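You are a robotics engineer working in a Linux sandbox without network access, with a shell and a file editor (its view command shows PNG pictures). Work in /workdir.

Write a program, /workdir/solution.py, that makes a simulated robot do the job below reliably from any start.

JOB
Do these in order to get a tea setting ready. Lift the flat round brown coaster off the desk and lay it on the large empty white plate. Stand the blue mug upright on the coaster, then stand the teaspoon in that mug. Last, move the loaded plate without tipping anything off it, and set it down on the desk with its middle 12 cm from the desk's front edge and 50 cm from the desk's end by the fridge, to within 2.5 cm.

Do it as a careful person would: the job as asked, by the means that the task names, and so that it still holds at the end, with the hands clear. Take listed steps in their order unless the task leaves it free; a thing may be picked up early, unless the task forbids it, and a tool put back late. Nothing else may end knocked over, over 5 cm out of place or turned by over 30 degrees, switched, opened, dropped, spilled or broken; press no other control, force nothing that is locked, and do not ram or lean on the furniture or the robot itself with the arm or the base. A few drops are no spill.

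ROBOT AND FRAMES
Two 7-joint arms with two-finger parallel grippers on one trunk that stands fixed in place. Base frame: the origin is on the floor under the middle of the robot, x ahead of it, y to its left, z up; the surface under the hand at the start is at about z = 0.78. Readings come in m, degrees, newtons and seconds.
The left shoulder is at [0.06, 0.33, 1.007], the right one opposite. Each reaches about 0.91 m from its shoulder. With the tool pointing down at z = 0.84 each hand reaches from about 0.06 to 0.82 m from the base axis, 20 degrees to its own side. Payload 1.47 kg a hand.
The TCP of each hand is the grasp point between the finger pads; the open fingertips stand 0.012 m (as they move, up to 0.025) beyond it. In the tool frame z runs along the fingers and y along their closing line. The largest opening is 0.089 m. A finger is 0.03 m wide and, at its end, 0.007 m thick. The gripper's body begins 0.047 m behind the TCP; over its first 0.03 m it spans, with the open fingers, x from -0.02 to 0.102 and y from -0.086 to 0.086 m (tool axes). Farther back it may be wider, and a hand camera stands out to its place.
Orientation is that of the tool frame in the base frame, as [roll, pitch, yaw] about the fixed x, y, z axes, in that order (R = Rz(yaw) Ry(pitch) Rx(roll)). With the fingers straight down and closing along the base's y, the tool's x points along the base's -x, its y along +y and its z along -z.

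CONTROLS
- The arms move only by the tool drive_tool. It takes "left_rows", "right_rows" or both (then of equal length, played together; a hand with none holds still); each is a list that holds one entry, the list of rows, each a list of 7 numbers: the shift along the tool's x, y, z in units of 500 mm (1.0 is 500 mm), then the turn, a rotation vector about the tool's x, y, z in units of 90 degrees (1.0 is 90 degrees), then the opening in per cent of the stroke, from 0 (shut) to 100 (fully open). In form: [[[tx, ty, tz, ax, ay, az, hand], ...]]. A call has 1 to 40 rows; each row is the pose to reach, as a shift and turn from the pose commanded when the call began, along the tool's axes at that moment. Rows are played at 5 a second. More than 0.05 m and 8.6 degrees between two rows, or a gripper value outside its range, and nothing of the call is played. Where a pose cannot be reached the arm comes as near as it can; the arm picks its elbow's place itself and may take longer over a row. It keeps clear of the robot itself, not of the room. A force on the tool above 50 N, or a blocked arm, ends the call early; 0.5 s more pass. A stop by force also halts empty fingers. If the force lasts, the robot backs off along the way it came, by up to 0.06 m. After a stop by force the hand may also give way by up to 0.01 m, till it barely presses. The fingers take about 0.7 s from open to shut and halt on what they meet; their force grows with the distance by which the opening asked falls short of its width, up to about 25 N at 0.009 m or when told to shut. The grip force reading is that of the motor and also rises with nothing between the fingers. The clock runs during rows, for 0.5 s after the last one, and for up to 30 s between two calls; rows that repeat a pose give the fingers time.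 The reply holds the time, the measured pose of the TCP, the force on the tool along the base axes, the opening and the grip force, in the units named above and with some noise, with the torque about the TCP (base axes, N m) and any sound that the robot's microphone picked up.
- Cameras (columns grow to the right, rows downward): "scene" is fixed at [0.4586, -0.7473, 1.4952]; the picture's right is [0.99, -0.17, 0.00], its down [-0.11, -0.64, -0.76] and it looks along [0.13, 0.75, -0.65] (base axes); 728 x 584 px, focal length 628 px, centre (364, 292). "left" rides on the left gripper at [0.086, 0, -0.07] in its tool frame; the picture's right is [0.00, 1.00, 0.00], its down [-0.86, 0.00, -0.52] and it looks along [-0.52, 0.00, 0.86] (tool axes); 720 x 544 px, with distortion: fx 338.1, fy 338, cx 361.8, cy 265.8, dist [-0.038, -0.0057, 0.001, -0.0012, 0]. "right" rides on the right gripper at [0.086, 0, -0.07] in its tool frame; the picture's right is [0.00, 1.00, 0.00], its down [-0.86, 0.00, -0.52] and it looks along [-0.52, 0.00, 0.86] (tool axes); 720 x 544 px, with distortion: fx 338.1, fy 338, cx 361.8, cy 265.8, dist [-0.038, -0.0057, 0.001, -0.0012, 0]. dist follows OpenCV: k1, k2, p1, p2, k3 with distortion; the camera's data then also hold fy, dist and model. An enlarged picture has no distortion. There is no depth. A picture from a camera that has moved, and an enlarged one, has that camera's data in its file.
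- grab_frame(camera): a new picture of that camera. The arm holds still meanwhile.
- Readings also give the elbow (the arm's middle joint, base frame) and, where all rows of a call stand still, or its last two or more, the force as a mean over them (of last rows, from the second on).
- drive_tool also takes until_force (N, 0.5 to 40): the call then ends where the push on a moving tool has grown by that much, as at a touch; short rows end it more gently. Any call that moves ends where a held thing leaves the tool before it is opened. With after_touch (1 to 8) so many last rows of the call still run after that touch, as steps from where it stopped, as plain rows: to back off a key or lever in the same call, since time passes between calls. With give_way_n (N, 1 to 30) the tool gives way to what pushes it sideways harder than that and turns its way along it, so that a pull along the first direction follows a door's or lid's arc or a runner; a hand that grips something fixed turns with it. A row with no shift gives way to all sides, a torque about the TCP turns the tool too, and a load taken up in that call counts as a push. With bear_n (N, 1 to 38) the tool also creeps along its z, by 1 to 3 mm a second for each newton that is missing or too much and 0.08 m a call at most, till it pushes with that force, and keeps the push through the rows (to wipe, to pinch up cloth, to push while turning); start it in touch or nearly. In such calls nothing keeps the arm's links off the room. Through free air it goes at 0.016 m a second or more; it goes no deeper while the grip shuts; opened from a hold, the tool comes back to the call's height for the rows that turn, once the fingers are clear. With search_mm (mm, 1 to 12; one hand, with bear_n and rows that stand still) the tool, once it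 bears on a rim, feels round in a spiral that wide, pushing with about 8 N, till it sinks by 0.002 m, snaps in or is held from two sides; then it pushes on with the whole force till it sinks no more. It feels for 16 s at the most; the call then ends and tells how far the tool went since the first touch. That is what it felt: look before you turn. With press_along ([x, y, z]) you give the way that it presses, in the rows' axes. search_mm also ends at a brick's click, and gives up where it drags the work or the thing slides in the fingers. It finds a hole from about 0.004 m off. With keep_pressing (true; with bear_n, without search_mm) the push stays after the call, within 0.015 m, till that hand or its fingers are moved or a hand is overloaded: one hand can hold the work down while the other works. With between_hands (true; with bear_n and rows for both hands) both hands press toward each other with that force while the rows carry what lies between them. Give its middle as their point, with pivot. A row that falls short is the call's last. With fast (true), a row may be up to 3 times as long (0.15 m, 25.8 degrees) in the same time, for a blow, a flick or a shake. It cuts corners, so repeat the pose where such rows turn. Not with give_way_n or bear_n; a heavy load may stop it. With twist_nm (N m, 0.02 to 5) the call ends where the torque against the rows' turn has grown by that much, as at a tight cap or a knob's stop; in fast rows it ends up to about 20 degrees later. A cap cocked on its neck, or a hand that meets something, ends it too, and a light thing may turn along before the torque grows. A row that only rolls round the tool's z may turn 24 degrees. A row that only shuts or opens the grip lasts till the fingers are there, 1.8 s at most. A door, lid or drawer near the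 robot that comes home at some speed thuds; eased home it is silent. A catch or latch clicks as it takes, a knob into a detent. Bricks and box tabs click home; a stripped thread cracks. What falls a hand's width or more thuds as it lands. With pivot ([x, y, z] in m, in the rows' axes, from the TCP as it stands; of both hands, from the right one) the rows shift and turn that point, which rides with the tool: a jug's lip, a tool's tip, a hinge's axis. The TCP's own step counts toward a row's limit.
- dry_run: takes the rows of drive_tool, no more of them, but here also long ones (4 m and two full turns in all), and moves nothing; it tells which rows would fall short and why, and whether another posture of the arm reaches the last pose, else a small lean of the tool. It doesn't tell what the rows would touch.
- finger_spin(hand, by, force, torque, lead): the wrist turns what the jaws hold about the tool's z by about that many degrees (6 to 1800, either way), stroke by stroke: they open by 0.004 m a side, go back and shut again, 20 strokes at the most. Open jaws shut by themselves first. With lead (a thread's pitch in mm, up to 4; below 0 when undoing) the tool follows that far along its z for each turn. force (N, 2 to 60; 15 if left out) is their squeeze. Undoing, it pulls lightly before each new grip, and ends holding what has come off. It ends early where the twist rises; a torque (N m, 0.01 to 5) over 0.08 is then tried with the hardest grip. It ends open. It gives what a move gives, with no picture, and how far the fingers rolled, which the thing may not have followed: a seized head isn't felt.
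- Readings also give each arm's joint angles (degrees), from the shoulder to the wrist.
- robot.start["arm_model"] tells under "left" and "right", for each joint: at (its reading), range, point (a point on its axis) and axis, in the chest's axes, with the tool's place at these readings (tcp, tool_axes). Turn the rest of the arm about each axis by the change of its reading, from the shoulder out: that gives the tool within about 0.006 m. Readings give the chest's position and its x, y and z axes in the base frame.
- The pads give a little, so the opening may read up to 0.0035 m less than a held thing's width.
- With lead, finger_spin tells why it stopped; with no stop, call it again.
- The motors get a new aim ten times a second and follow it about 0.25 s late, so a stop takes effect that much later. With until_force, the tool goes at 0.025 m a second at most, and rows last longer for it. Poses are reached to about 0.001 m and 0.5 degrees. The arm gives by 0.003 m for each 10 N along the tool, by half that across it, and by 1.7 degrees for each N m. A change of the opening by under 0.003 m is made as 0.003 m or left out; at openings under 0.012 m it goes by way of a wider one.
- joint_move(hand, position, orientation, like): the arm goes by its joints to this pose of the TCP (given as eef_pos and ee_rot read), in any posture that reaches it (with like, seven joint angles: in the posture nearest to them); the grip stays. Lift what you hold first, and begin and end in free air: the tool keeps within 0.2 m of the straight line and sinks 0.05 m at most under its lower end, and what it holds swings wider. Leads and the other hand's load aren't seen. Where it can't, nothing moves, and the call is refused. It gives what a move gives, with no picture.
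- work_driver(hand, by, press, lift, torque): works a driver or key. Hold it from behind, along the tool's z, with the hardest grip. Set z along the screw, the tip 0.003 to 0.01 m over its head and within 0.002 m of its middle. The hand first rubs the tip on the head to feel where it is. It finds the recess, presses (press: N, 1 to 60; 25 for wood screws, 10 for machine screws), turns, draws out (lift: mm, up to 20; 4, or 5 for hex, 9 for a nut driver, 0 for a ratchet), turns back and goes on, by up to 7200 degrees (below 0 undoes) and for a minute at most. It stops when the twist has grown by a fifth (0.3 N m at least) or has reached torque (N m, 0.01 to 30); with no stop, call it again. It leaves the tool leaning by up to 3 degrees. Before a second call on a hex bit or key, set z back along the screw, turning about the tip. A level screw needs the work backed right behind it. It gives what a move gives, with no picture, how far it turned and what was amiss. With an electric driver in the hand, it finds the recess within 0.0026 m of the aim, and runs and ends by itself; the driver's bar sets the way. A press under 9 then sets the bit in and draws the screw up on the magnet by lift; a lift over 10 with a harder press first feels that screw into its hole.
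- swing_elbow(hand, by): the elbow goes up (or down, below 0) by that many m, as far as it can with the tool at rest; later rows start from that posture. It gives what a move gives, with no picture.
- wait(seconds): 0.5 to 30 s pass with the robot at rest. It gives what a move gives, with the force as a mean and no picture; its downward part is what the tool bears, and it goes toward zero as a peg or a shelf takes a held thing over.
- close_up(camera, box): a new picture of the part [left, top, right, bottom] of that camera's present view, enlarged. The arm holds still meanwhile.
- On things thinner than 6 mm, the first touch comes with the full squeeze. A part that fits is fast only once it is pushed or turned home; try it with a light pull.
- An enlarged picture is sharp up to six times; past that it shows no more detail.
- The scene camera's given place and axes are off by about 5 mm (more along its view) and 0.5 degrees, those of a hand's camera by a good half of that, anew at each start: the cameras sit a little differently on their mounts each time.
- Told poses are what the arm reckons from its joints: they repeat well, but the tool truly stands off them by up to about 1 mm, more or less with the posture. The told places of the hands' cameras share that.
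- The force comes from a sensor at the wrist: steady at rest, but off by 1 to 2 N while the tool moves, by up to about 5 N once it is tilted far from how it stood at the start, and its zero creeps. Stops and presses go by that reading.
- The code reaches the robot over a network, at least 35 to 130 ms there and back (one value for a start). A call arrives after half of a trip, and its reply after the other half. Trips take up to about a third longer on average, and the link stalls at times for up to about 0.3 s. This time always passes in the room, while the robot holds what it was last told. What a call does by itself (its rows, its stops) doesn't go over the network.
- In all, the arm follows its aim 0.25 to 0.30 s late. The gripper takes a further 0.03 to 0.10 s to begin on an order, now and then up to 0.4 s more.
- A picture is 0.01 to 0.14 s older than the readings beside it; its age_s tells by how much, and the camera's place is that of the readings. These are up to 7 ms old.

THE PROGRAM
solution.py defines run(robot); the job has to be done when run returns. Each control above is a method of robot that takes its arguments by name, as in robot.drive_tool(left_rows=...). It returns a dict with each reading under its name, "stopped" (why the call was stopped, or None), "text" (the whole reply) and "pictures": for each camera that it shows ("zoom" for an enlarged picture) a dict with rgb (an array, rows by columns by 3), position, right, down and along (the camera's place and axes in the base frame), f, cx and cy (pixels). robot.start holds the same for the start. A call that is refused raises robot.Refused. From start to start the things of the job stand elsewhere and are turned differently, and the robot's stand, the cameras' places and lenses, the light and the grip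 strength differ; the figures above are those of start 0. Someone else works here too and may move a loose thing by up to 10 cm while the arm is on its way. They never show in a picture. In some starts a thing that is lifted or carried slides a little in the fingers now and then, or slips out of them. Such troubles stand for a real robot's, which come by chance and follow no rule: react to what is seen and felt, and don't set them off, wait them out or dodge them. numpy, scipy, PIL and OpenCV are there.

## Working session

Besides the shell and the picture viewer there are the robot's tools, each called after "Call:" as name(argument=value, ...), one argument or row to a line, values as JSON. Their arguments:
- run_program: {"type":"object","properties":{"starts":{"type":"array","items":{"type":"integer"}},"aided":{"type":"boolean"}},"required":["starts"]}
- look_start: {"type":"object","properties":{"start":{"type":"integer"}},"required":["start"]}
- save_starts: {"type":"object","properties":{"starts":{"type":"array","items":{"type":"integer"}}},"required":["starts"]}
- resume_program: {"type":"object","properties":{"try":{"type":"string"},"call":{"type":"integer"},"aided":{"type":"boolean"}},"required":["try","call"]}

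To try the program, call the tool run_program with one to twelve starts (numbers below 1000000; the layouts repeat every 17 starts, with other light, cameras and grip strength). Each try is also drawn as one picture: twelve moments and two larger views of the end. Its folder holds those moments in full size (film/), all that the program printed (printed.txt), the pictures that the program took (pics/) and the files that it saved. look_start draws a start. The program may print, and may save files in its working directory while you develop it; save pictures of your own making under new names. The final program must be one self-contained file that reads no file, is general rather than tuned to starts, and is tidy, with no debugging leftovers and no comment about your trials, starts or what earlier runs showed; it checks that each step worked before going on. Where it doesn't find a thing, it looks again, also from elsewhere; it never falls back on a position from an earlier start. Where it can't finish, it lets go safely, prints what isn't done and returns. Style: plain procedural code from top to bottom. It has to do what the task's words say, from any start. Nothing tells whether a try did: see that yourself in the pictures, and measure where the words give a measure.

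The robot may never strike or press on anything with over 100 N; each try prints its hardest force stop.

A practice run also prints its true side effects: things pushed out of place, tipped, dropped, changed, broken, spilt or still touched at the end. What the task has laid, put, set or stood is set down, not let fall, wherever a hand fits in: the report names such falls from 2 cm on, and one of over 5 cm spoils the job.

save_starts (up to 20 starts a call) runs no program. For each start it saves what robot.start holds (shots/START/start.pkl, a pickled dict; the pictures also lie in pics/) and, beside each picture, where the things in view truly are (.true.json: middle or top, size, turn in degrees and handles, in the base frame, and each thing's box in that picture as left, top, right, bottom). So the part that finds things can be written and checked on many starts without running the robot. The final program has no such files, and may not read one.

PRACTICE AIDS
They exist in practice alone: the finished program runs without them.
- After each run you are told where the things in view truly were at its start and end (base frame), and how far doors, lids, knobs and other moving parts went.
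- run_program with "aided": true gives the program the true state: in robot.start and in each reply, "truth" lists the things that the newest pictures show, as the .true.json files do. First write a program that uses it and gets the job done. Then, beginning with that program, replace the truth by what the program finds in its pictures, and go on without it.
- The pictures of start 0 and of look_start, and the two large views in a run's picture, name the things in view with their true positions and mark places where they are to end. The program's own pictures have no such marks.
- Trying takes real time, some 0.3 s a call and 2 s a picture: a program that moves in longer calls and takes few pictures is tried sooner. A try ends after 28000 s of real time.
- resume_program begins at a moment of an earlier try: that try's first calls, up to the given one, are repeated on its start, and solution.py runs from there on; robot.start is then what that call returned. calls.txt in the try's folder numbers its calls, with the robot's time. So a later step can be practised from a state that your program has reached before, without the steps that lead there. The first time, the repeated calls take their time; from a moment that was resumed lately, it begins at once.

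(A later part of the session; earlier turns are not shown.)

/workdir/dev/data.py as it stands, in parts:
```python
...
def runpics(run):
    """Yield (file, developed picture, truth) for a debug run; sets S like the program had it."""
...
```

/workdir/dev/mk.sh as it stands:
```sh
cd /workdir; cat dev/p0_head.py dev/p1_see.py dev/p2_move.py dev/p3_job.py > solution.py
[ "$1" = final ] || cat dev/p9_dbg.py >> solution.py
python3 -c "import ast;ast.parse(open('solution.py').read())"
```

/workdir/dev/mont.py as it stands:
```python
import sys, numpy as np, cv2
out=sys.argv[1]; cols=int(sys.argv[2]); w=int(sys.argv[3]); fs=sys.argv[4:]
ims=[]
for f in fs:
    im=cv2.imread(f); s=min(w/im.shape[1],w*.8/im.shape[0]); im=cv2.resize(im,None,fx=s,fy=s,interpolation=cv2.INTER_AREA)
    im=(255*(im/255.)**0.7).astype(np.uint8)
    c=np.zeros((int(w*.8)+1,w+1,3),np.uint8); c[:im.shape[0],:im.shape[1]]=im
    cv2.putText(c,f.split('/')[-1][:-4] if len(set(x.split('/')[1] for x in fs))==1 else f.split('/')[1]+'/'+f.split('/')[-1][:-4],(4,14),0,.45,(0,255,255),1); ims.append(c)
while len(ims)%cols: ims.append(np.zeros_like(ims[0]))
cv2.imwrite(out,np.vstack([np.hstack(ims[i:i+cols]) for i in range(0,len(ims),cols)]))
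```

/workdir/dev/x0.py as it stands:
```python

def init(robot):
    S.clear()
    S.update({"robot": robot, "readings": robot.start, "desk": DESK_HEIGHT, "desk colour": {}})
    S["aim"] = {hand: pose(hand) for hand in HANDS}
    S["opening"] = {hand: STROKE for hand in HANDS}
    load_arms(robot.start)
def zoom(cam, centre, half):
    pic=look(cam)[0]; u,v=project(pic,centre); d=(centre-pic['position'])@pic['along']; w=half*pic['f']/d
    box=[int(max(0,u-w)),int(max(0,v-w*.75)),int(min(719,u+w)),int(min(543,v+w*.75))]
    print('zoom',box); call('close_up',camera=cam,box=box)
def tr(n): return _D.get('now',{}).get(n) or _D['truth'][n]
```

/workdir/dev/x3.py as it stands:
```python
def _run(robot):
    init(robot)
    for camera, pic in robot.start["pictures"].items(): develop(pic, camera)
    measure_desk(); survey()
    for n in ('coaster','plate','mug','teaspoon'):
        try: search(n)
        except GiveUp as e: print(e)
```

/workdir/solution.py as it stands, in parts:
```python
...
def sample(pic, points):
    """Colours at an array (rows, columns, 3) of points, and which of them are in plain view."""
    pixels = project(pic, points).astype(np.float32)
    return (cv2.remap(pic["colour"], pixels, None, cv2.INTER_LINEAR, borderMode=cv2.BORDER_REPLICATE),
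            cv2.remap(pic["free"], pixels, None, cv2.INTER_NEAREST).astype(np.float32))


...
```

Call:
run_program(
  starts=[0,1,2,3,4,5,6,7,8],
  aided=true,
)

```text
start 0: the program ran to its end; ended at 11 s after 9 calls; force stops 0; side effects: none; picture: runs/012_start0/film.png
truly, at the start (base frame, m): coaster middle [0.482, 0.204, 0.783], turned -38.0 degrees; side plate middle [0.594, -0.025, 0.79], turned 81.0 degrees; mug middle [0.917, 0.137, 0.827], turned -160.0 degrees; teaspoon middle [0.523, -0.289, 0.787], turned -159.0 degrees; desk top fridge end top [0.69, 0.21, 0.78], turned -90.0 degrees
truly, at the end (base frame, m): coaster middle [0.482, 0.204, 0.783], turned -38.0 degrees; side plate middle [0.594, -0.025, 0.79], turned 81.0 degrees; mug middle [0.917, 0.137, 0.827], turned -160.0 degrees; teaspoon middle [0.523, -0.289, 0.787], turned -159.0 degrees; desk top fridge end top [0.69, 0.21, 0.78], turned -90.0 degrees; green rag middle [0.453, 0.509, 0.787], its own corners [[0.347, 0.581, 0.783], [0.349, 0.566, 0.79], [0.526, 0.6, 0.79], [0.525, 0.603, 0.783]], 53% lying open; lid middle [0.73, -0.55, 0.978], turned -82.0 degrees; plum drink bottle middle [0.73, -0.55, 0.881], turned -82.0 degrees
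#1 t4 swing:510<travel:526 l p[0.4198 0.3605 1.1199] F[0.1 -0.1 -0.1] o0.0888 q[-5 -42 -1 136 2 61 -6] 
#2 t4 travel:527<park:542 l p[0.4198 0.3603 1.1201] F[-0.1 0.0 -0.1] o0.0888 q[-5 -42 -1 136 2 61 -6] 
   goal [0.4624 0.1262] yaw -0.5 err [2 6]
#4 t8 swing:510<travel:526 r p[0.4198 -0.3800 1.1197] F[0.1 1.2 -0.2] o0.0888 q[-18 -50 -2 147 32 52 -27] 
#5 t9 swing:510<travel:526 l p[0.4199 0.3809 1.1203] F[-0.2 0.1 -0.1] o0.0888 q[-20 -49 -2 147 33 52 -28] 
#6 t10 travel:527<park:542 l p[0.4198 0.3801 1.1196] F[0.0 0.0 0.1] o0.0888 q[-20 -49 -2 147 33 52 -28] r p[0.4200 -0.3795 1.1201] F[-0.1 1.4 0.1] o0.0888 q[-18 -49 -2 147 32 52 -27] 
   see coaster search:577<_run:679 lrs #9 [0.480 0.207] 1.00 err [-2 3]
   see coaster search:579<_run:679 lrs #9 [0.481 0.206] 1.00 err [-1 2]
   see plate search:577<_run:679 lrs #9 [0.592 -0.026] 0.91 err [-2 -1]
   see plate search:579<_run:679 lrs #9 [0.592 -0.028] 0.90 err [-2 -3]
   see mug search:577<_run:679 lrs #9 [0.930 0.136] 0.58 err [-5 -7]
   see mug search:579<_run:679 lrs #9 [0.929 0.141] 0.60 err [-5 -3]
   see teaspoon search:577<_run:679 lrs #9 [0.521 -0.294] 0.93 err [-2 -5] yaw 3
   see teaspoon search:579<_run:679 lrs #9 [0.520 -0.295] 0.95 err [-3 -6] yaw 3
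END calls 9 t 10.4

start 1: the program ran to its end; ended at 11 s after 9 calls; force stops 0; side effects: none; picture: runs/012_start1/film.png
truly, at the start (base frame, m): coaster middle [0.547, 0.369, 0.783], turned -44.0 degrees; side plate middle [0.526, 0.059, 0.79], turned -170.0 degrees; mug middle [0.727, 0.079, 0.827], turned 144.0 degrees; teaspoon middle [0.489, -0.272, 0.787], turned -42.0 degrees; desk top fridge end top [0.69, 0.26, 0.78], turned -90.0 degrees; green rag middle [0.453, 0.559, 0.787], its own corners [[0.347, 0.631, 0.783], [0.349, 0.616, 0.79], [0.526, 0.65, 0.79], [0.525, 0.653, 0.783]], 53% lying open
truly, at the end (base frame, m): coaster middle [0.547, 0.369, 0.783], turned -44.0 degrees; side plate middle [0.526, 0.059, 0.79], turned -170.0 degrees; mug middle [0.727, 0.079, 0.827], turned 144.0 degrees; teaspoon middle [0.489, -0.272, 0.787], turned -42.0 degrees; desk top fridge end top [0.69, 0.26, 0.78], turned -90.0 degrees; lid middle [0.73, -0.5, 0.978], turned -82.0 degrees; green rag middle [0.453, 0.559, 0.787], its own corners [[0.347, 0.631, 0.783], [0.349, 0.616, 0.79], [0.526, 0.65, 0.79], [0.525, 0.653, 0.783]], 53% lying open; plum drink bottle middle [0.73, -0.5, 0.881], turned -82.0 degrees
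#1 t4 swing:510<travel:526 l p[0.4198 0.3598 1.1199] F[0.1 -0.1 0.2] o0.0889 q[-6 -43 -0 137 3 61 -7] 
#2 t5 travel:527<park:542 l p[0.4198 0.3597 1.1199] F[0.1 -0.2 0.2] o0.0889 q[-6 -43 -0 137 3 61 -7] 
   goal [0.4650 0.1710] yaw -0.0 err [5 1]
#4 t8 swing:510<travel:526 r p[0.4198 -0.3802 1.1199] F[-0.3 0.4 -0.2] o0.0889 q[-18 -49 -2 147 32 52 -27] 
#5 t10 swing:510<travel:526 l p[0.4198 0.3805 1.1201] F[0.0 -0.2 0.1] o0.0889 q[-20 -49 -1 147 34 52 -28] 
#6 t11 travel:527<park:542 l p[0.4199 0.3802 1.1200] F[-0.1 -0.2 0.2] o0.0889 q[-20 -49 -1 147 33 52 -28] r p[0.4201 -0.3799 1.1200] F[0.2 0.5 -0.3] o0.0889 q[-18 -49 -2 147 32 52 -27] 
   see coaster search:577<_run:679 lrs #9 [0.550 0.370] 1.00 err [3 1]
   see coaster search:579<_run:679 lrs #9 [0.550 0.369] 1.00 err [3 0]
   see plate search:577<_run:679 lrs #9 [0.530 0.061] 0.84 err [4 2]
   see plate search:579<_run:679 lrs #9 [0.529 0.060] 0.80 err [3 1]
   see mug search:577<_run:679 lrs #9 [0.744 0.069] 0.56 err [2 1]
   see mug search:579<_run:679 lrs #9 [0.745 0.069] 0.55 err [2 1]
   see teaspoon search:577<_run:679 lrs #9 [0.492 -0.272] 0.93 err [3 -0] yaw 0
   see teaspoon search:579<_run:679 lrs #9 [0.493 -0.272] 0.95 err [4 -0] yaw 0
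END calls 9 t 11.0

start 2: the program ran to its end; ended at 11 s after 9 calls; force stops 0; side effects: none; picture: runs/012_start2/film.png
truly, at the start (base frame, m): coaster middle [0.464, 0.274, 0.783], turned 6.0 degrees; side plate middle [0.486, 0.008, 0.79], turned 82.0 degrees; mug middle [0.913, 0.317, 0.827], turned 19.0 degrees; teaspoon middle [0.547, -0.304, 0.787], turned 79.0 degrees; desk top fridge end top [0.69, 0.26, 0.78], turned -90.0 degrees; green rag middle [0.453, 0.559, 0.787], its own corners [[0.347, 0.631, 0.783], [0.349, 0.616, 0.79], [0.526, 0.65, 0.79], [0.525, 0.653, 0.783]], 53% lying open
truly, at the end (base frame, m): coaster middle [0.464, 0.274, 0.783], turned 6.0 degrees; side plate middle [0.486, 0.008, 0.79], turned 82.0 degrees; mug middle [0.913, 0.317, 0.827], turned 19.0 degrees; teaspoon middle [0.547, -0.304, 0.787], turned 79.0 degrees; desk top fridge end top [0.69, 0.26, 0.78], turned -90.0 degrees; lid middle [0.73, -0.5, 0.978], turned -82.0 degrees; green rag middle [0.453, 0.559, 0.787], its own corners [[0.347, 0.631, 0.783], [0.349, 0.616, 0.79], [0.526, 0.65, 0.79], [0.525, 0.653, 0.783]], 53% lying open; plum drink bottle middle [0.73, -0.5, 0.881], turned -82.0 degrees
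#1 t4 swing:510<travel:526 l p[0.4202 0.3599 1.1201] F[0.1 0.3 0.2] o0.0888 q[-6 -42 -0 136 2 61 -6] 
#2 t4 travel:527<park:542 l p[0.4201 0.3603 1.1200] F[-0.1 0.3 0.1] o0.0888 q[-6 -42 -0 136 2 61 -7] 
   goal [0.4630 0.1670] yaw -0.0 err [3 -3]
#4 t8 swing:510<travel:526 r p[0.4199 -0.3803 1.1201] F[2.4 0.6 0.3] o0.0888 q[-20 -49 -1 147 33 52 -28] 
#5 t9 swing:510<travel:526 l p[0.4201 0.3805 1.1200] F[-0.1 0.3 0.2] o0.0888 q[-20 -49 -1 147 33 53 -28] 
#6 t10 travel:527<park:542 l p[0.4198 0.3800 1.1198] F[0.0 0.4 0.0] o0.0888 q[-20 -49 -1 147 33 53 -28] r p[0.4200 -0.3801 1.1203] F[1.9 0.6 0.5] o0.0888 q[-20 -49 -1 147 33 52 -28] 
   see coaster search:577<_run:679 lrs #9 [0.465 0.272] 1.00 err [1 -2]
   see coaster search:579<_run:679 lrs #9 [0.464 0.272] 1.00 err [0 -2]
   see plate search:577<_run:679 lrs #9 [0.488 0.006] 0.91 err [2 -2]
   see plate search:579<_run:679 lrs #9 [0.488 0.006] 0.88 err [2 -2]
   see mug search:577<_run:679 lrs #9 [0.897 0.310] 0.64 err [2 -1]
   see mug search:579<_run:679 lrs #9 [0.899 0.309] 0.59 err [4 -2]
   see teaspoon search:577<_run:679 lrs #9 [0.550 -0.305] 0.95 err [3 -1] yaw -1
   see teaspoon search:579<_run:679 lrs #9 [0.551 -0.304] 0.97 err [4 0] yaw -1
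END calls 9 t 10.4

start 3: the program ran to its end; ended at 11 s after 9 calls; force stops 0; side effects: none; picture: runs/012_start3/film.png
truly, at the start (base frame, m): coaster middle [0.495, 0.188, 0.783], turned -59.0 degrees; side plate middle [0.585, -0.082, 0.79], turned -171.0 degrees; mug middle [0.824, 0.156, 0.827], turned -13.0 degrees; teaspoon middle [0.65, -0.508, 0.787], turned -8.0 degrees; desk top fridge end top [0.69, 0.16, 0.78], turned -90.0 degrees; green rag middle [0.453, 0.459, 0.787], its own corners [[0.347, 0.531, 0.783], [0.349, 0.516, 0.79], [0.526, 0.55, 0.79], [0.525, 0.553, 0.783]], 53% lying open
truly, at the end (base frame, m): coaster middle [0.495, 0.188, 0.783], turned -59.0 degrees; side plate middle [0.585, -0.082, 0.79], turned -171.0 degrees; mug middle [0.824, 0.156, 0.827], turned -13.0 degrees; teaspoon middle [0.65, -0.508, 0.787], turned -8.0 degrees; desk top fridge end top [0.69, 0.16, 0.78], turned -90.0 degrees; green rag middle [0.453, 0.459, 0.787], its own corners [[0.347, 0.531, 0.783], [0.349, 0.516, 0.79], [0.526, 0.55, 0.79], [0.525, 0.553, 0.783]], 53% lying open; lid middle [0.73, -0.6, 0.978], turned -82.0 degrees
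#1 t4 swing:510<travel:526 l p[0.4201 0.3597 1.1197] F[-0.1 0.0 0.3] o0.0889 q[-5 -42 -1 137 2 61 -6] 
#2 t4 travel:527<park:542 l p[0.4202 0.3597 1.1198] F[0.0 0.0 0.2] o0.0889 q[-5 -42 -1 137 2 61 -6] 
   goal [0.4681 0.0718] yaw 0.5 err [8 2]
#4 t8 swing:510<travel:526 r p[0.4201 -0.3800 1.1201] F[-0.3 -1.5 -0.5] o0.0889 q[-20 -49 -1 147 33 53 -28] 
#5 t9 swing:510<travel:526 l p[0.4198 0.3798 1.1193] F[0.1 -0.3 -0.4] o0.0889 q[-20 -49 -1 147 34 52 -28] 
#6 t10 travel:527<park:542 l p[0.4199 0.3796 1.1197] F[0.0 -0.2 0.5] o0.0889 q[-20 -49 -2 147 33 52 -28] r p[0.4201 -0.3799 1.1199] F[-0.2 -1.4 -0.4] o0.0889 q[-20 -49 -1 147 33 52 -28] 
   see coaster search:577<_run:679 lrs #9 [0.497 0.189] 1.00 err [2 1]
   see coaster search:579<_run:679 lrs #9 [0.499 0.188] 1.00 err [4 0]
   see plate search:577<_run:679 lrs #9 [0.587 -0.081] 0.89 err [2 1]
   see plate search:579<_run:679 lrs #9 [0.587 -0.080] 0.87 err [2 2]
   see mug search:577<_run:679 lrs #9 [0.814 0.160] 0.65 err [9 -0]
   see mug search:579<_run:679 lrs #9 [0.815 0.160] 0.66 err [10 -0]
   see teaspoon search:577<_run:679 lrs #9 [0.650 -0.505] 0.86 err [0 3] yaw -4
   see teaspoon search:579<_run:679 lrs #9 [0.649 -0.505] 0.83 err [-1 3] yaw -4
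END calls 9 t 10.3

start 4: the program ran to its end; ended at 11 s after 9 calls; force stops 0; side effects: none; picture: runs/012_start4/film.png
truly, at the start (base frame, m): coaster middle [0.536, 0.283, 0.783], turned 141.0 degrees; side plate middle [0.428, -0.131, 0.79], turned 86.0 degrees; mug middle [0.722, 0.2, 0.827], turned -134.0 degrees; teaspoon middle [0.485, -0.456, 0.787], turned -88.0 degrees; desk top fridge end top [0.69, 0.21, 0.78], turned -90.0 degrees
truly, at the end (base frame, m): coaster middle [0.536, 0.283, 0.783], turned 141.0 degrees; side plate middle [0.428, -0.131, 0.79], turned 86.0 degrees; mug middle [0.722, 0.2, 0.827], turned -134.0 degrees; teaspoon middle [0.485, -0.456, 0.787], turned -88.0 degrees; desk top fridge end top [0.69, 0.21, 0.78], turned -90.0 degrees; green rag middle [0.453, 0.509, 0.787], its own corners [[0.347, 0.581, 0.783], [0.349, 0.566, 0.79], [0.526, 0.6, 0.79], [0.525, 0.603, 0.783]], 53% lying open; lid middle [0.73, -0.55, 0.978], turned -82.0 degrees; plum drink bottle middle [0.73, -0.55, 0.881], turned -82.0 degrees
#1 t4 swing:510<travel:526 l p[0.4193 0.3602 1.1195] F[-0.1 -0.2 -0.6] o0.0887 q[-5 -43 -1 137 2 61 -7] 
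#2 t5 travel:527<park:542 l p[0.4193 0.3600 1.1197] F[-0.1 -0.2 -0.7] o0.0887 q[-5 -43 -1 137 2 61 -7] 
   goal [0.4670 0.1190] yaw -0.0 err [7 -1]
#4 t8 swing:510<travel:526 r p[0.4201 -0.3805 1.1199] F[-0.4 -0.4 0.6] o0.0887 q[-19 -49 -2 147 32 52 -27] 
#5 t10 swing:510<travel:526 l p[0.4197 0.3799 1.1200] F[-0.3 -1.1 -0.9] o0.0887 q[-20 -50 -1 147 34 52 -28] 
#6 t11 travel:527<park:542 l p[0.4198 0.3800 1.1198] F[-0.6 -0.8 -0.8] o0.0887 q[-20 -49 -1 147 34 52 -28] r p[0.4203 -0.3801 1.1200] F[-0.6 -0.4 0.4] o0.0887 q[-19 -49 -2 147 32 52 -27] 
   see coaster search:577<_run:679 lrs #9 [0.537 0.283] 1.00 err [1 0]
   see coaster search:579<_run:679 lrs #9 [0.539 0.283] 1.00 err [3 -0]
   see plate search:577<_run:679 lrs #9 [0.429 -0.129] 0.90 err [1 2]
   see plate search:579<_run:679 lrs #9 [0.429 -0.130] 0.87 err [1 1]
   see mug search:577<_run:679 lrs #9 [0.736 0.212] 0.61 err [1 -2]
   see mug search:579<_run:679 lrs #9 [0.737 0.214] 0.64 err [2 0]
   see teaspoon search:577<_run:679 lrs #9 [0.485 -0.459] 0.93 err [0 -3] yaw -2
   see teaspoon search:579<_run:679 lrs #9 [0.486 -0.459] 0.93 err [1 -3] yaw -2
END calls 9 t 10.8

start 5: the program ran to its end; ended at 11 s after 9 calls; force stops 0; side effects: none; picture: runs/012_start5/film.png
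truly, at the start (base frame, m): coaster middle [0.575, 0.21, 0.783], turned 61.0 degrees; side plate middle [0.576, -0.081, 0.79], turned 2.0 degrees; mug middle [0.803, 0.191, 0.827], turned -158.0 degrees; teaspoon middle [0.445, -0.272, 0.787], turned 31.0 degrees; desk top fridge end top [0.69, 0.21, 0.78], turned -90.0 degrees; green rag middle [0.453, 0.509, 0.787], its own corners [[0.346, 0.581, 0.783], [0.349, 0.566, 0.79], [0.526, 0.6, 0.79], [0.525, 0.603, 0.783]], 53% lying open
truly, at the end (base frame, m): coaster middle [0.575, 0.21, 0.783], turned 61.0 degrees; side plate middle [0.576, -0.081, 0.79], turned 2.0 degrees; mug middle [0.803, 0.191, 0.827], turned -158.0 degrees; teaspoon middle [0.445, -0.272, 0.787], turned 31.0 degrees; desk top fridge end top [0.69, 0.21, 0.78], turned -90.0 degrees; green rag middle [0.453, 0.509, 0.787], its own corners [[0.346, 0.581, 0.783], [0.349, 0.566, 0.79], [0.526, 0.6, 0.79], [0.525, 0.603, 0.783]], 53% lying open; plum drink bottle middle [0.73, -0.55, 0.881], turned -82.0 degrees
#1 t4 swing:510<travel:526 l p[0.4198 0.3597 1.1200] F[0.0 0.0 0.1] o0.0888 q[-6 -42 -0 136 3 61 -7] 
#2 t4 travel:527<park:542 l p[0.4197 0.3597 1.1200] F[0.1 0.0 0.1] o0.0888 q[-6 -42 -0 136 3 61 -7] 
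   goal [0.4650 0.1190] yaw -0.0 err [5 -1]
#4 t8 swing:510<travel:526 r p[0.4194 -0.3801 1.1198] F[-0.3 0.3 0.0] o0.0888 q[-19 -50 -2 147 32 52 -27] 
#5 t10 swing:510<travel:526 l p[0.4194 0.3802 1.1203] F[-0.3 0.7 -0.1] o0.0888 q[-20 -49 -1 147 34 52 -28] 
#6 t10 travel:527<park:542 l p[0.4203 0.3796 1.1204] F[0.1 0.2 -0.2] o0.0888 q[-20 -49 -1 147 34 52 -28] r p[0.4195 -0.3797 1.1199] F[0.1 0.1 -0.1] o0.0888 q[-18 -50 -2 147 32 52 -27] 
   see coaster search:577<_run:679 lrs #9 [0.577 0.209] 1.00 err [2 -1]
   see coaster search:579<_run:679 lrs #9 [0.576 0.209] 1.00 err [1 -1]
   see plate search:577<_run:679 lrs #9 [0.577 -0.080] 0.90 err [1 1]
   see plate search:579<_run:679 lrs #9 [0.576 -0.080] 0.87 err [0 1]
   see mug search:577<_run:679 lrs #9 [0.825 0.195] 0.69 err [5 -3]
   see mug search:579<_run:679 lrs #9 [0.826 0.196] 0.70 err [5 -3]
   see teaspoon search:577<_run:679 lrs #9 [0.448 -0.273] 0.92 err [3 -1] yaw -1
   see teaspoon search:579<_run:679 lrs #9 [0.447 -0.272] 0.98 err [2 -0] yaw -1
END calls 9 t 10.5

start 6: the program ran to its end; ended at 11 s after 9 calls; force stops 0; side effects: none; picture: runs/012_start6/film.png
truly, at the start (base frame, m): coaster middle [0.486, 0.264, 0.783], turned 139.0 degrees; side plate middle [0.608, -0.02, 0.79], turned 6.0 degrees; mug middle [0.79, 0.223, 0.827], turned 42.0 degrees; teaspoon middle [0.597, -0.197, 0.787], turned 165.0 degrees; desk top fridge end top [0.69, 0.26, 0.78], turned -90.0 degrees
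truly, at the end (base frame, m): coaster middle [0.486, 0.264, 0.783], turned 139.0 degrees; side plate middle [0.608, -0.02, 0.79], turned 6.0 degrees; mug middle [0.79, 0.223, 0.827], turned 42.0 degrees; teaspoon middle [0.597, -0.197, 0.787], turned 165.0 degrees; desk top fridge end top [0.69, 0.26, 0.78], turned -90.0 degrees; lid middle [0.73, -0.5, 0.978], turned -82.0 degrees; green rag middle [0.453, 0.559, 0.787], its own corners [[0.346, 0.631, 0.783], [0.349, 0.616, 0.79], [0.526, 0.65, 0.79], [0.525, 0.653, 0.783]], 53% lying open; plum drink bottle middle [0.73, -0.5, 0.881], turned -82.0 degrees
#1 t4 swing:510<travel:526 l p[0.4200 0.3600 1.1197] F[-0.2 0.1 0.2] o0.0888 q[-5 -42 -1 136 2 61 -6] 
#2 t4 travel:527<park:542 l p[0.4199 0.3598 1.1199] F[-0.1 0.2 0.1] o0.0888 q[-5 -42 -1 136 2 61 -6] 
   goal [0.4690 0.1690] yaw -0.0 err [9 -1]
#4 t8 swing:510<travel:526 r p[0.4200 -0.3804 1.1201] F[-0.2 -0.1 0.0] o0.0888 q[-19 -50 -2 147 33 52 -27] 
#5 t10 swing:510<travel:526 l p[0.4194 0.3804 1.1202] F[0.2 -0.4 -0.1] o0.0888 q[-19 -49 -2 147 33 52 -28] 
#6 t10 travel:527<park:542 l p[0.4195 0.3801 1.1202] F[0.2 -0.4 -0.1] o0.0888 q[-19 -49 -2 147 32 52 -28] r p[0.4202 -0.3799 1.1203] F[-0.2 -0.1 -0.1] o0.0888 q[-19 -49 -2 147 33 52 -27] 
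   see coaster search:577<_run:679 lrs #9 [0.490 0.267] 1.00 err [4 3]
   see coaster search:579<_run:679 lrs #9 [0.490 0.267] 1.00 err [4 3]
   see plate search:577<_run:679 lrs #9 [0.612 -0.018] 0.89 err [4 2]
   see plate search:579<_run:679 lrs #9 [0.612 -0.019] 0.86 err [4 1]
   see mug search:577<_run:679 lrs #9 [0.780 0.213] 0.68 err [4 3]
   see mug search:579<_run:679 lrs #9 [0.780 0.213] 0.68 err [5 3]
   see teaspoon search:577<_run:679 lrs #9 [0.596 -0.198] 0.85 err [-1 -1] yaw -3
   see teaspoon search:579<_run:679 lrs #9 [0.598 -0.201] 0.88 err [1 -4] yaw 3
END calls 9 t 10.5

start 7: the program ran to its end; ended at 11 s after 9 calls; force stops 0; side effects: none; picture: runs/012_start7/film.png
truly, at the start (base frame, m): coaster middle [0.673, 0.167, 0.783], turned 167.0 degrees; side plate middle [0.795, -0.017, 0.79], turned -179.0 degrees; mug middle [0.934, 0.175, 0.827], turned 90.0 degrees; teaspoon middle [0.492, -0.273, 0.787], turned 41.0 degrees; desk top fridge end top [0.74, 0.26, 0.78], turned -90.0 degrees
truly, at the end (base frame, m): coaster middle [0.673, 0.167, 0.783], turned 167.0 degrees; side plate middle [0.795, -0.017, 0.79], turned -179.0 degrees; mug middle [0.934, 0.175, 0.827], turned 90.0 degrees; teaspoon middle [0.492, -0.273, 0.787], turned 41.0 degrees; desk top fridge end top [0.74, 0.26, 0.78], turned -90.0 degrees; green rag middle [0.503, 0.559, 0.787], its own corners [[0.396, 0.631, 0.783], [0.399, 0.616, 0.79], [0.576, 0.65, 0.79], [0.575, 0.653, 0.783]], 53% lying open; lid middle [0.78, -0.5, 0.978], turned -82.0 degrees
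#1 t4 swing:510<travel:526 l p[0.4195 0.3604 1.1201] F[0.1 -0.2 0.1] o0.0888 q[-6 -42 -0 136 3 61 -7] 
#2 t4 travel:527<park:542 l p[0.4195 0.3602 1.1200] F[0.3 -0.2 0.1] o0.0888 q[-6 -42 -0 136 3 61 -7] 
   goal [0.5170 0.1750] yaw -0.0 err [7 5]
#4 t8 swing:510<travel:526 r p[0.4196 -0.3808 1.1202] F[0.1 -0.1 -1.1] o0.0888 q[-19 -49 -2 147 33 52 -28] 
#5 t10 swing:510<travel:526 l p[0.4198 0.3803 1.1202] F[0.1 -0.2 -0.2] o0.0888 q[-20 -49 -1 147 34 53 -28] 
#6 t11 travel:527<park:542 l p[0.4199 0.3801 1.1203] F[0.2 -0.4 -0.2] o0.0888 q[-20 -49 -1 147 33 53 -28] r p[0.4198 -0.3803 1.1204] F[0.1 0.0 -1.1] o0.0888 q[-19 -49 -2 147 33 52 -28] 
   see coaster search:577<_run:679 lrs #9 [0.674 0.171] 1.00 err [1 4]
   see coaster search:579<_run:679 lrs #9 [0.675 0.171] 1.00 err [2 4]
   see plate search:577<_run:679 lrs #9 [0.796 -0.015] 0.91 err [1 2]
   see plate search:579<_run:679 lrs #9 [0.796 -0.015] 0.89 err [1 2]
   see mug search:577<_run:679 lrs #9 [0.934 0.158] 0.67 err [0 2]
   see mug search:579<_run:679 lrs #9 [0.934 0.158] 0.66 err [0 2]
   see teaspoon search:577<_run:679 lrs #9 [0.493 -0.274] 0.92 err [1 -1] yaw 1
   see teaspoon search:579<_run:679 lrs #9 [0.493 -0.274] 0.96 err [1 -1] yaw 1
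END calls 9 t 10.8

start 8: the program ran to its end; ended at 11 s after 9 calls; force stops 0; side effects: none; picture: runs/012_start8/film.png
truly, at the start (base frame, m): coaster middle [0.463, 0.182, 0.783], turned -155.0 degrees; side plate middle [0.622, -0.034, 0.79], turned -95.0 degrees; mug middle [0.929, 0.256, 0.827], turned -152.0 degrees; teaspoon middle [0.437, -0.323, 0.787], turned -170.0 degrees; desk top fridge end top [0.69, 0.21, 0.78], turned -90.0 degrees
truly, at the end (base frame, m): coaster middle [0.463, 0.182, 0.783], turned -155.0 degrees; side plate middle [0.622, -0.034, 0.79], turned -95.0 degrees; mug middle [0.929, 0.256, 0.827], turned -152.0 degrees; teaspoon middle [0.437, -0.323, 0.787], turned -170.0 degrees; desk top fridge end top [0.69, 0.21, 0.78], turned -90.0 degrees; green rag middle [0.453, 0.509, 0.787], its own corners [[0.347, 0.581, 0.783], [0.349, 0.566, 0.79], [0.526, 0.6, 0.79], [0.525, 0.603, 0.783]], 53% lying open; lid middle [0.73, -0.55, 0.978], turned -82.0 degrees; plum drink bottle middle [0.73, -0.55, 0.881], turned -82.0 degrees
#1 t4 swing:510<travel:526 l p[0.4201 0.3595 1.1202] F[-0.8 0.2 0.3] o0.0889 q[-6 -42 -0 136 3 61 -7] 
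#2 t4 travel:527<park:542 l p[0.4201 0.3594 1.1204] F[-0.5 0.0 0.2] o0.0889 q[-6 -42 -0 136 3 61 -7] 
   goal [0.4657 0.1198] yaw 0.5 err [6 -0]
#4 t8 swing:510<travel:526 r p[0.4200 -0.3797 1.1196] F[0.0 0.7 0.0] o0.0889 q[-19 -50 -2 147 32 52 -27] 
#5 t10 swing:510<travel:526 l p[0.4198 0.3801 1.1202] F[-0.9 0.3 0.9] o0.0889 q[-20 -49 -2 147 33 52 -28] 
#6 t11 travel:527<park:542 l p[0.4198 0.3798 1.1201] F[-0.9 0.2 0.9] o0.0889 q[-20 -49 -1 147 33 52 -28] r p[0.4200 -0.3798 1.1198] F[0.1 0.5 0.0] o0.0889 q[-18 -50 -2 147 32 52 -27] 
   see coaster search:577<_run:679 lrs #9 [0.464 0.181] 1.00 err [1 -1]
   see coaster search:579<_run:679 lrs #9 [0.465 0.181] 1.00 err [2 -1]
   see plate search:577<_run:679 lrs #9 [0.622 -0.034] 0.91 err [0 -0]
   see plate search:579<_run:679 lrs #9 [0.622 -0.034] 0.89 err [0 -0]
   see mug search:577<_run:679 lrs #9 [0.945 0.272] 0.46 err [-1 7]
   see mug search:579<_run:679 lrs #9 [0.944 0.270] 0.45 err [-2 5]
   see teaspoon search:577<_run:679 lrs #9 [0.438 -0.325] 0.88 err [1 -2] yaw 2
   see teaspoon search:579<_run:679 lrs #9 [0.437 -0.325] 0.90 err [-0 -2] yaw 2
END calls 9 t 10.7
```

```bash
cd /workdir; python3 - <<'EOF'
s=open('/workdir/dev/p9_dbg.py').read()
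s=s.replace("_D={","_print=print; _log=open('log.txt','w')\ndef print(*a):\n    _print(*a,file=_log,flush=True)\n    if a and str(a[0]).startswith(('Not','The','END','Still')): _print(*a)\n_D={")
open('/workdir/dev/p9_dbg.py','w').write(s)
EOF
sh dev/mk.sh; cat dev/x0.py dev/x3.py >> solution.py
cat > dev/t9.py <<'EOF'
for f in('p0_head','p1_see','data'): exec(open(f'dev/{f}.py').read())
np.set_printoptions(precision=2,suppress=True,linewidth=220)
ims=[]
for k in (1,3,6,8):
    name,n,get,T=next(runpics(f'012_start{k}')); pic=get(); c=np.array(T['desk top fridge end']['top'])
    x=c[0]-0.35+np.arange(0.016,-0.0121,-0.002); y=np.arange(0.0,0.4,0.004)
    P=np.stack(np.broadcast_arrays(x[:,None],y[None],0.78),-1); col,seen=sample(pic,P); print(k,np.median(col[...,0],1))
    y=c[1]+0.41+np.arange(-0.016,0.0121,0.002); x=c[0]+np.arange(-0.14,0.05,0.004)
    P=np.stack(np.broadcast_arrays(x[None],y[:,None],0.78),-1); col,seen=sample(pic,P); print(' e',np.median(col[...,0],1))
    name,n,get,T=list(runpics(f'012_start{k}'))[1]
EOF
python3 dev/t9.py; ls runs/012_start3/pics/*.png; python3 dev/mont.py dev/m.png 3 600 runs/012_start3/pics/0{09,10,11}*.png runs/012_start7/pics/0{09,10,11}*.png
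```

```text
1 [ 0.31  0.31  0.32  0.32  0.26 -0.08 -1.03 -2.3  -2.55 -2.4  -2.21 -1.78 -1.68 -1.43 -1.42]
 e [ 0.14  0.14  0.14  0.14  0.14  0.14  0.14  0.11 -0.05 -0.36 -0.55 -0.56 -0.56 -0.56 -0.56]
3 [ 0.28  0.27  0.27  0.28  0.14 -0.56 -1.98 -2.45 -2.06 -1.92 -1.66 -1.5  -1.43 -1.4  -1.36]
 e [-0.01 -0.01 -0.01 -0.    0.01  0.01  0.01  0.02  0.03 -0.01 -0.31 -0.6  -0.59 -0.58 -0.58]
6 [ 0.25  0.24  0.25  0.18 -0.55 -1.88 -2.44 -2.32 -2.29 -2.14 -1.74 -1.5  -1.34 -1.37 -1.49]
 e [ 0.06  0.06  0.06  0.06  0.06  0.06  0.07 -0.04 -0.4  -0.57 -0.57 -0.57 -0.57 -0.56 -0.57]
8 [ 0.3   0.3   0.3   0.3   0.28 -0.01 -1.1  -2.4  -2.36 -2.1  -1.66 -1.46 -1.24 -1.08 -1.09]
 e [ 0.07  0.09  0.08  0.09  0.09  0.1   0.1   0.09 -0.02 -0.35 -0.56 -0.57 -0.56 -0.55 -0.55]
runs/012_start3/pics/000_left.png
runs/012_start3/pics/000_right.png
runs/012_start3/pics/000_scene.png
runs/012_start3/pics/003_left.png
runs/012_start3/pics/008_left.png
runs/012_start3/pics/009_right.png
runs/012_start3/pics/010_scene.png[ WARN:0@0.060] global loadsave.cpp:275 findDecoder imread_('runs/012_start3/pics/011*.png'): can't open/read file: check file path/integrity
Traceback (most recent call last):
  File "/workdir/dev/mont.py", line 5, in <module>
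    im=cv2.imread(f); s=min(w/im.shape[1],w*.8/im.shape[0]); im=cv2.resize(im,None,fx=s,fy=s,interpolation=cv2.INTER_AREA)
                              ^^^^^^^^
AttributeError: 'NoneType' object has no attribute 'shape'
```

Call:
run_program(
  starts=[9,10,11,12,13,14,15,16],
  aided=true,
)

```text
start 9: the program ran to its end; ended at 11 s after 9 calls; force stops 0; side effects: none; picture: runs/013_start9/film.png
truly, at the start (base frame, m): coaster middle [0.635, 0.304, 0.783], turned -149.0 degrees; side plate middle [0.536, -0.048, 0.79], turned 1.0 degrees; mug middle [0.744, 0.145, 0.827], turned 88.0 degrees; teaspoon middle [0.398, -0.308, 0.787], turned -127.0 degrees; desk top fridge end top [0.69, 0.21, 0.78], turned -90.0 degrees; green rag middle [0.453, 0.509, 0.787], its own corners [[0.347, 0.581, 0.783], [0.349, 0.566, 0.79], [0.526, 0.6, 0.79], [0.525, 0.603, 0.783]], 53% lying open
truly, at the end (base frame, m): coaster middle [0.635, 0.304, 0.783], turned -149.0 degrees; side plate middle [0.536, -0.048, 0.79], turned 1.0 degrees; mug middle [0.744, 0.145, 0.827], turned 88.0 degrees; teaspoon middle [0.398, -0.308, 0.787], turned -127.0 degrees; desk top fridge end top [0.69, 0.21, 0.78], turned -90.0 degrees; green rag middle [0.453, 0.509, 0.787], its own corners [[0.347, 0.581, 0.783], [0.349, 0.566, 0.79], [0.526, 0.6, 0.79], [0.525, 0.603, 0.783]], 53% lying open; plum drink bottle middle [0.73, -0.55, 0.881], turned -82.0 degrees
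END calls 9 t 10.9

start 10: the program ran to its end; ended at 11 s after 9 calls; force stops 0; side effects: none; picture: runs/013_start10/film.png
truly, at the start (base frame, m): coaster middle [0.448, 0.234, 0.783], turned -124.0 degrees; side plate middle [0.519, -0.07, 0.79], turned -5.0 degrees; mug middle [0.829, 0.07, 0.827], turned -122.0 degrees; teaspoon middle [0.504, -0.436, 0.787], turned 25.0 degrees; desk top fridge end top [0.69, 0.21, 0.78], turned -90.0 degrees; green rag middle [0.453, 0.509, 0.787], its own corners [[0.347, 0.581, 0.783], [0.349, 0.566, 0.79], [0.526, 0.6, 0.79], [0.525, 0.603, 0.783]], 53% lying open
truly, at the end (base frame, m): coaster middle [0.448, 0.234, 0.783], turned -124.0 degrees; side plate middle [0.519, -0.07, 0.79], turned -5.0 degrees; mug middle [0.829, 0.07, 0.827], turned -122.0 degrees; teaspoon middle [0.504, -0.436, 0.787], turned 25.0 degrees; desk top fridge end top [0.69, 0.21, 0.78], turned -90.0 degrees; green rag middle [0.453, 0.509, 0.787], its own corners [[0.347, 0.581, 0.783], [0.349, 0.566, 0.79], [0.526, 0.6, 0.79], [0.525, 0.603, 0.783]], 53% lying open; lid middle [0.73, -0.55, 0.978], turned -82.0 degrees; plum drink bottle middle [0.73, -0.55, 0.881], turned -82.0 degrees
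END calls 9 t 10.3

start 11: the program ran to its end; ended at 11 s after 9 calls; force stops 0; side effects: none; picture: runs/013_start11/film.png
truly, at the start (base frame, m): coaster middle [0.44, 0.109, 0.783], turned 8.0 degrees; side plate middle [0.676, 0.11, 0.79], turned 95.0 degrees; mug middle [0.642, 0.345, 0.827], turned -128.0 degrees; teaspoon middle [0.548, -0.374, 0.787], turned -175.0 degrees; desk top fridge end top [0.69, 0.21, 0.78], turned -90.0 degrees; green rag middle [0.453, 0.509, 0.787], its own corners [[0.347, 0.581, 0.783], [0.349, 0.566, 0.79], [0.526, 0.6, 0.79], [0.525, 0.603, 0.783]], 53% lying open
truly, at the end (base frame, m): coaster middle [0.44, 0.109, 0.783], turned 8.0 degrees; side plate middle [0.676, 0.11, 0.79], turned 95.0 degrees; mug middle [0.642, 0.345, 0.827], turned -128.0 degrees; teaspoon middle [0.548, -0.374, 0.787], turned -175.0 degrees; desk top fridge end top [0.69, 0.21, 0.78], turned -90.0 degrees; green rag middle [0.453, 0.509, 0.787], its own corners [[0.347, 0.581, 0.783], [0.349, 0.566, 0.79], [0.526, 0.6, 0.79], [0.525, 0.603, 0.783]], 53% lying open; plum drink bottle middle [0.73, -0.55, 0.881], turned -82.0 degrees
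END calls 9 t 10.7

start 12: the program ran to its end; ended at 11 s after 9 calls; force stops 0; side effects: none; picture: runs/013_start12/film.png
truly, at the start (base frame, m): coaster middle [0.431, 0.072, 0.783], turned -150.0 degrees; side plate middle [0.736, -0.041, 0.79], turned 82.0 degrees; mug middle [0.665, 0.273, 0.827], turned -1.0 degrees; teaspoon middle [0.414, -0.153, 0.787], turned -134.0 degrees; desk top fridge end top [0.69, 0.26, 0.78], turned -90.0 degrees
truly, at the end (base frame, m): coaster middle [0.431, 0.072, 0.783], turned -150.0 degrees; side plate middle [0.736, -0.041, 0.79], turned 82.0 degrees; mug middle [0.665, 0.273, 0.827], turned -1.0 degrees; teaspoon middle [0.414, -0.153, 0.787], turned -134.0 degrees; desk top fridge end top [0.69, 0.26, 0.78], turned -90.0 degrees; lid middle [0.73, -0.5, 0.978], turned -82.0 degrees; green rag middle [0.453, 0.559, 0.787], its own corners [[0.347, 0.631, 0.783], [0.349, 0.616, 0.79], [0.526, 0.65, 0.79], [0.525, 0.653, 0.783]], 53% lying open; plum drink bottle middle [0.73, -0.5, 0.881], turned -82.0 degrees
END calls 9 t 10.6

start 13: the program ran to its end; ended at 11 s after 9 calls; force stops 0; side effects: none; picture: runs/013_start13/film.png
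truly, at the start (base frame, m): coaster middle [0.423, 0.014, 0.783], turned -85.0 degrees; side plate middle [0.706, -0.049, 0.79], turned 10.0 degrees; mug middle [0.594, 0.198, 0.827], turned 5.0 degrees; teaspoon middle [0.487, -0.458, 0.787], turned 78.0 degrees; desk top fridge end top [0.69, 0.21, 0.78], turned -90.0 degrees
truly, at the end (base frame, m): coaster middle [0.423, 0.014, 0.783], turned -85.0 degrees; side plate middle [0.706, -0.049, 0.79], turned 10.0 degrees; mug middle [0.594, 0.198, 0.827], turned 5.0 degrees; teaspoon middle [0.487, -0.458, 0.787], turned 78.0 degrees; desk top fridge end top [0.69, 0.21, 0.78], turned -90.0 degrees; green rag middle [0.453, 0.509, 0.787], its own corners [[0.346, 0.581, 0.783], [0.349, 0.566, 0.79], [0.526, 0.6, 0.79], [0.525, 0.603, 0.783]], 53% lying open; lid middle [0.73, -0.55, 0.978], turned -82.0 degrees; plum drink bottle middle [0.73, -0.55, 0.881], turned -82.0 degrees
END calls 9 t 10.3

start 14: the program ran to its end; ended at 11 s after 9 calls; force stops 0; side effects: none; picture: runs/013_start14/film.png
truly, at the start (base frame, m): coaster middle [0.464, 0.228, 0.783], turned 28.0 degrees; side plate middle [0.571, -0.069, 0.79], turned 174.0 degrees; mug middle [0.929, 0.173, 0.827], turned -3.0 degrees; teaspoon middle [0.441, -0.305, 0.787], turned -108.0 degrees; desk top fridge end top [0.69, 0.21, 0.78], turned -90.0 degrees
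truly, at the end (base frame, m): coaster middle [0.464, 0.228, 0.783], turned 28.0 degrees; side plate middle [0.571, -0.069, 0.79], turned 174.0 degrees; mug middle [0.929, 0.173, 0.827], turned -3.0 degrees; teaspoon middle [0.441, -0.305, 0.787], turned -108.0 degrees; desk top fridge end top [0.69, 0.21, 0.78], turned -90.0 degrees; green rag middle [0.453, 0.509, 0.787], its own corners [[0.347, 0.581, 0.783], [0.349, 0.566, 0.79], [0.526, 0.6, 0.79], [0.525, 0.603, 0.783]], 53% lying open; lid middle [0.73, -0.55, 0.978], turned -82.0 degrees; plum drink bottle middle [0.73, -0.55, 0.881], turned -82.0 degrees
END calls 9 t 10.5

start 15: the program ran to its end; ended at 11 s after 9 calls; force stops 0; side effects: none; picture: runs/013_start15/film.png
truly, at the start (base frame, m): coaster middle [0.472, 0.152, 0.783], turned 148.0 degrees; side plate middle [0.549, -0.159, 0.79], turned -99.0 degrees; mug middle [0.828, -0.006, 0.827], turned 164.0 degrees; teaspoon middle [0.482, -0.327, 0.787], turned 18.0 degrees; desk top fridge end top [0.69, 0.21, 0.78], turned -90.0 degrees
truly, at the end (base frame, m): coaster middle [0.472, 0.152, 0.783], turned 148.0 degrees; side plate middle [0.549, -0.159, 0.79], turned -99.0 degrees; mug middle [0.828, -0.006, 0.827], turned 164.0 degrees; teaspoon middle [0.482, -0.327, 0.787], turned 18.0 degrees; desk top fridge end top [0.69, 0.21, 0.78], turned -90.0 degrees; green rag middle [0.453, 0.509, 0.787], its own corners [[0.347, 0.581, 0.783], [0.349, 0.566, 0.79], [0.526, 0.6, 0.79], [0.525, 0.603, 0.783]], 53% lying open; lid middle [0.73, -0.55, 0.978], turned -82.0 degrees; plum drink bottle middle [0.73, -0.55, 0.881], turned -82.0 degrees
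END calls 9 t 10.7

start 16: the program ran to its end; ended at 11 s after 9 calls; force stops 0; side effects: none; picture: runs/013_start16/film.png
truly, at the start (base frame, m): coaster middle [0.427, 0.333, 0.783], turned -41.0 degrees; side plate middle [0.544, -0.013, 0.79], turned 99.0 degrees; mug middle [0.758, 0.024, 0.827], turned 15.0 degrees; teaspoon middle [0.591, -0.285, 0.787], turned 113.0 degrees; desk top fridge end top [0.69, 0.21, 0.78], turned -90.0 degrees
truly, at the end (base frame, m): coaster middle [0.427, 0.333, 0.783], turned -41.0 degrees; side plate middle [0.544, -0.013, 0.79], turned 99.0 degrees; mug middle [0.758, 0.024, 0.827], turned 15.0 degrees; teaspoon middle [0.591, -0.285, 0.787], turned 113.0 degrees; desk top fridge end top [0.69, 0.21, 0.78], turned -90.0 degrees; green rag middle [0.453, 0.509, 0.787], its own corners [[0.347, 0.581, 0.783], [0.349, 0.566, 0.79], [0.526, 0.6, 0.79], [0.525, 0.603, 0.783]], 53% lying open; lid middle [0.73, -0.55, 0.978], turned -82.0 degrees; plum drink bottle middle [0.73, -0.55, 0.881], turned -82.0 degrees
END calls 9 t 10.6
```

```bash
cd /workdir; for k in 9 10 11 12 13 14 15 16; do echo -n "$k "; grep -E 'goal|search:579' runs/013_start$k/log.txt | sed -E 's/search:579<_run:[0-9]+ lrs #9//; s/   see //; s/\[[-0-9.]+ [-0-9.]+\] ([0-9]|yaw)/\1/' | tr '\n' '|'; echo; done; python3 dev/mont.py dev/m.png 3 600 runs/012_start3/pics/0{08,09,10}*.png runs/012_start7/pics/0{08,09,10}*.png runs/013_start9/pics/0{03,09,10}*.png
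```

```text
9    goal yaw -0.0 err [9 1]|coaster  1.00 err [2 1]|plate  0.88 err [0 2]|mug  0.69 err [4 3]|teaspoon  0.82 err [2 1] yaw 1|
10    goal yaw -0.0 err [1 -1]|coaster  1.00 err [-2 2]|plate  0.90 err [-4 3]|mug  0.63 err [-10 4]|teaspoon  0.79 err [2 6] yaw -1|
11    goal yaw 0.5 err [4 -0]|coaster  1.00 err [4 -6]|plate  0.78 err [5 -5]|mug  0.45 err [2 -4]|teaspoon  0.96 err [7 -3] yaw 1|
12    goal yaw -0.0 err [3 -1]|coaster  1.00 err [-1 2]|plate  0.87 err [0 3]|mug  0.44 err [2 -0]|teaspoon  0.83 err [-1 1] yaw 2|
13    goal yaw -0.0 err [3 1]|coaster  1.00 err [11 -9]|plate  0.80 err [-1 4]|mug  0.42 err [2 4]|teaspoon  0.97 err [1 4] yaw 0|
14    goal yaw -0.0 err [7 1]|coaster  1.00 err [3 -1]|plate  0.89 err [-0 -1]|mug  0.53 err [0 2]|teaspoon  0.98 err [-0 -3] yaw 0|
15    goal yaw -0.0 err [1 9]|coaster  1.00 err [0 1]|plate  0.89 err [1 -2]|mug  0.61 err [2 -0]|teaspoon  0.96 err [3 -1] yaw 0|
16    goal yaw -0.5 err [-2 0]|coaster  1.00 err [-2 -1]|plate  0.89 err [-1 -1]|mug  0.71 err [2 -0]|teaspoon  0.94 err [-0 0] yaw 1|
```

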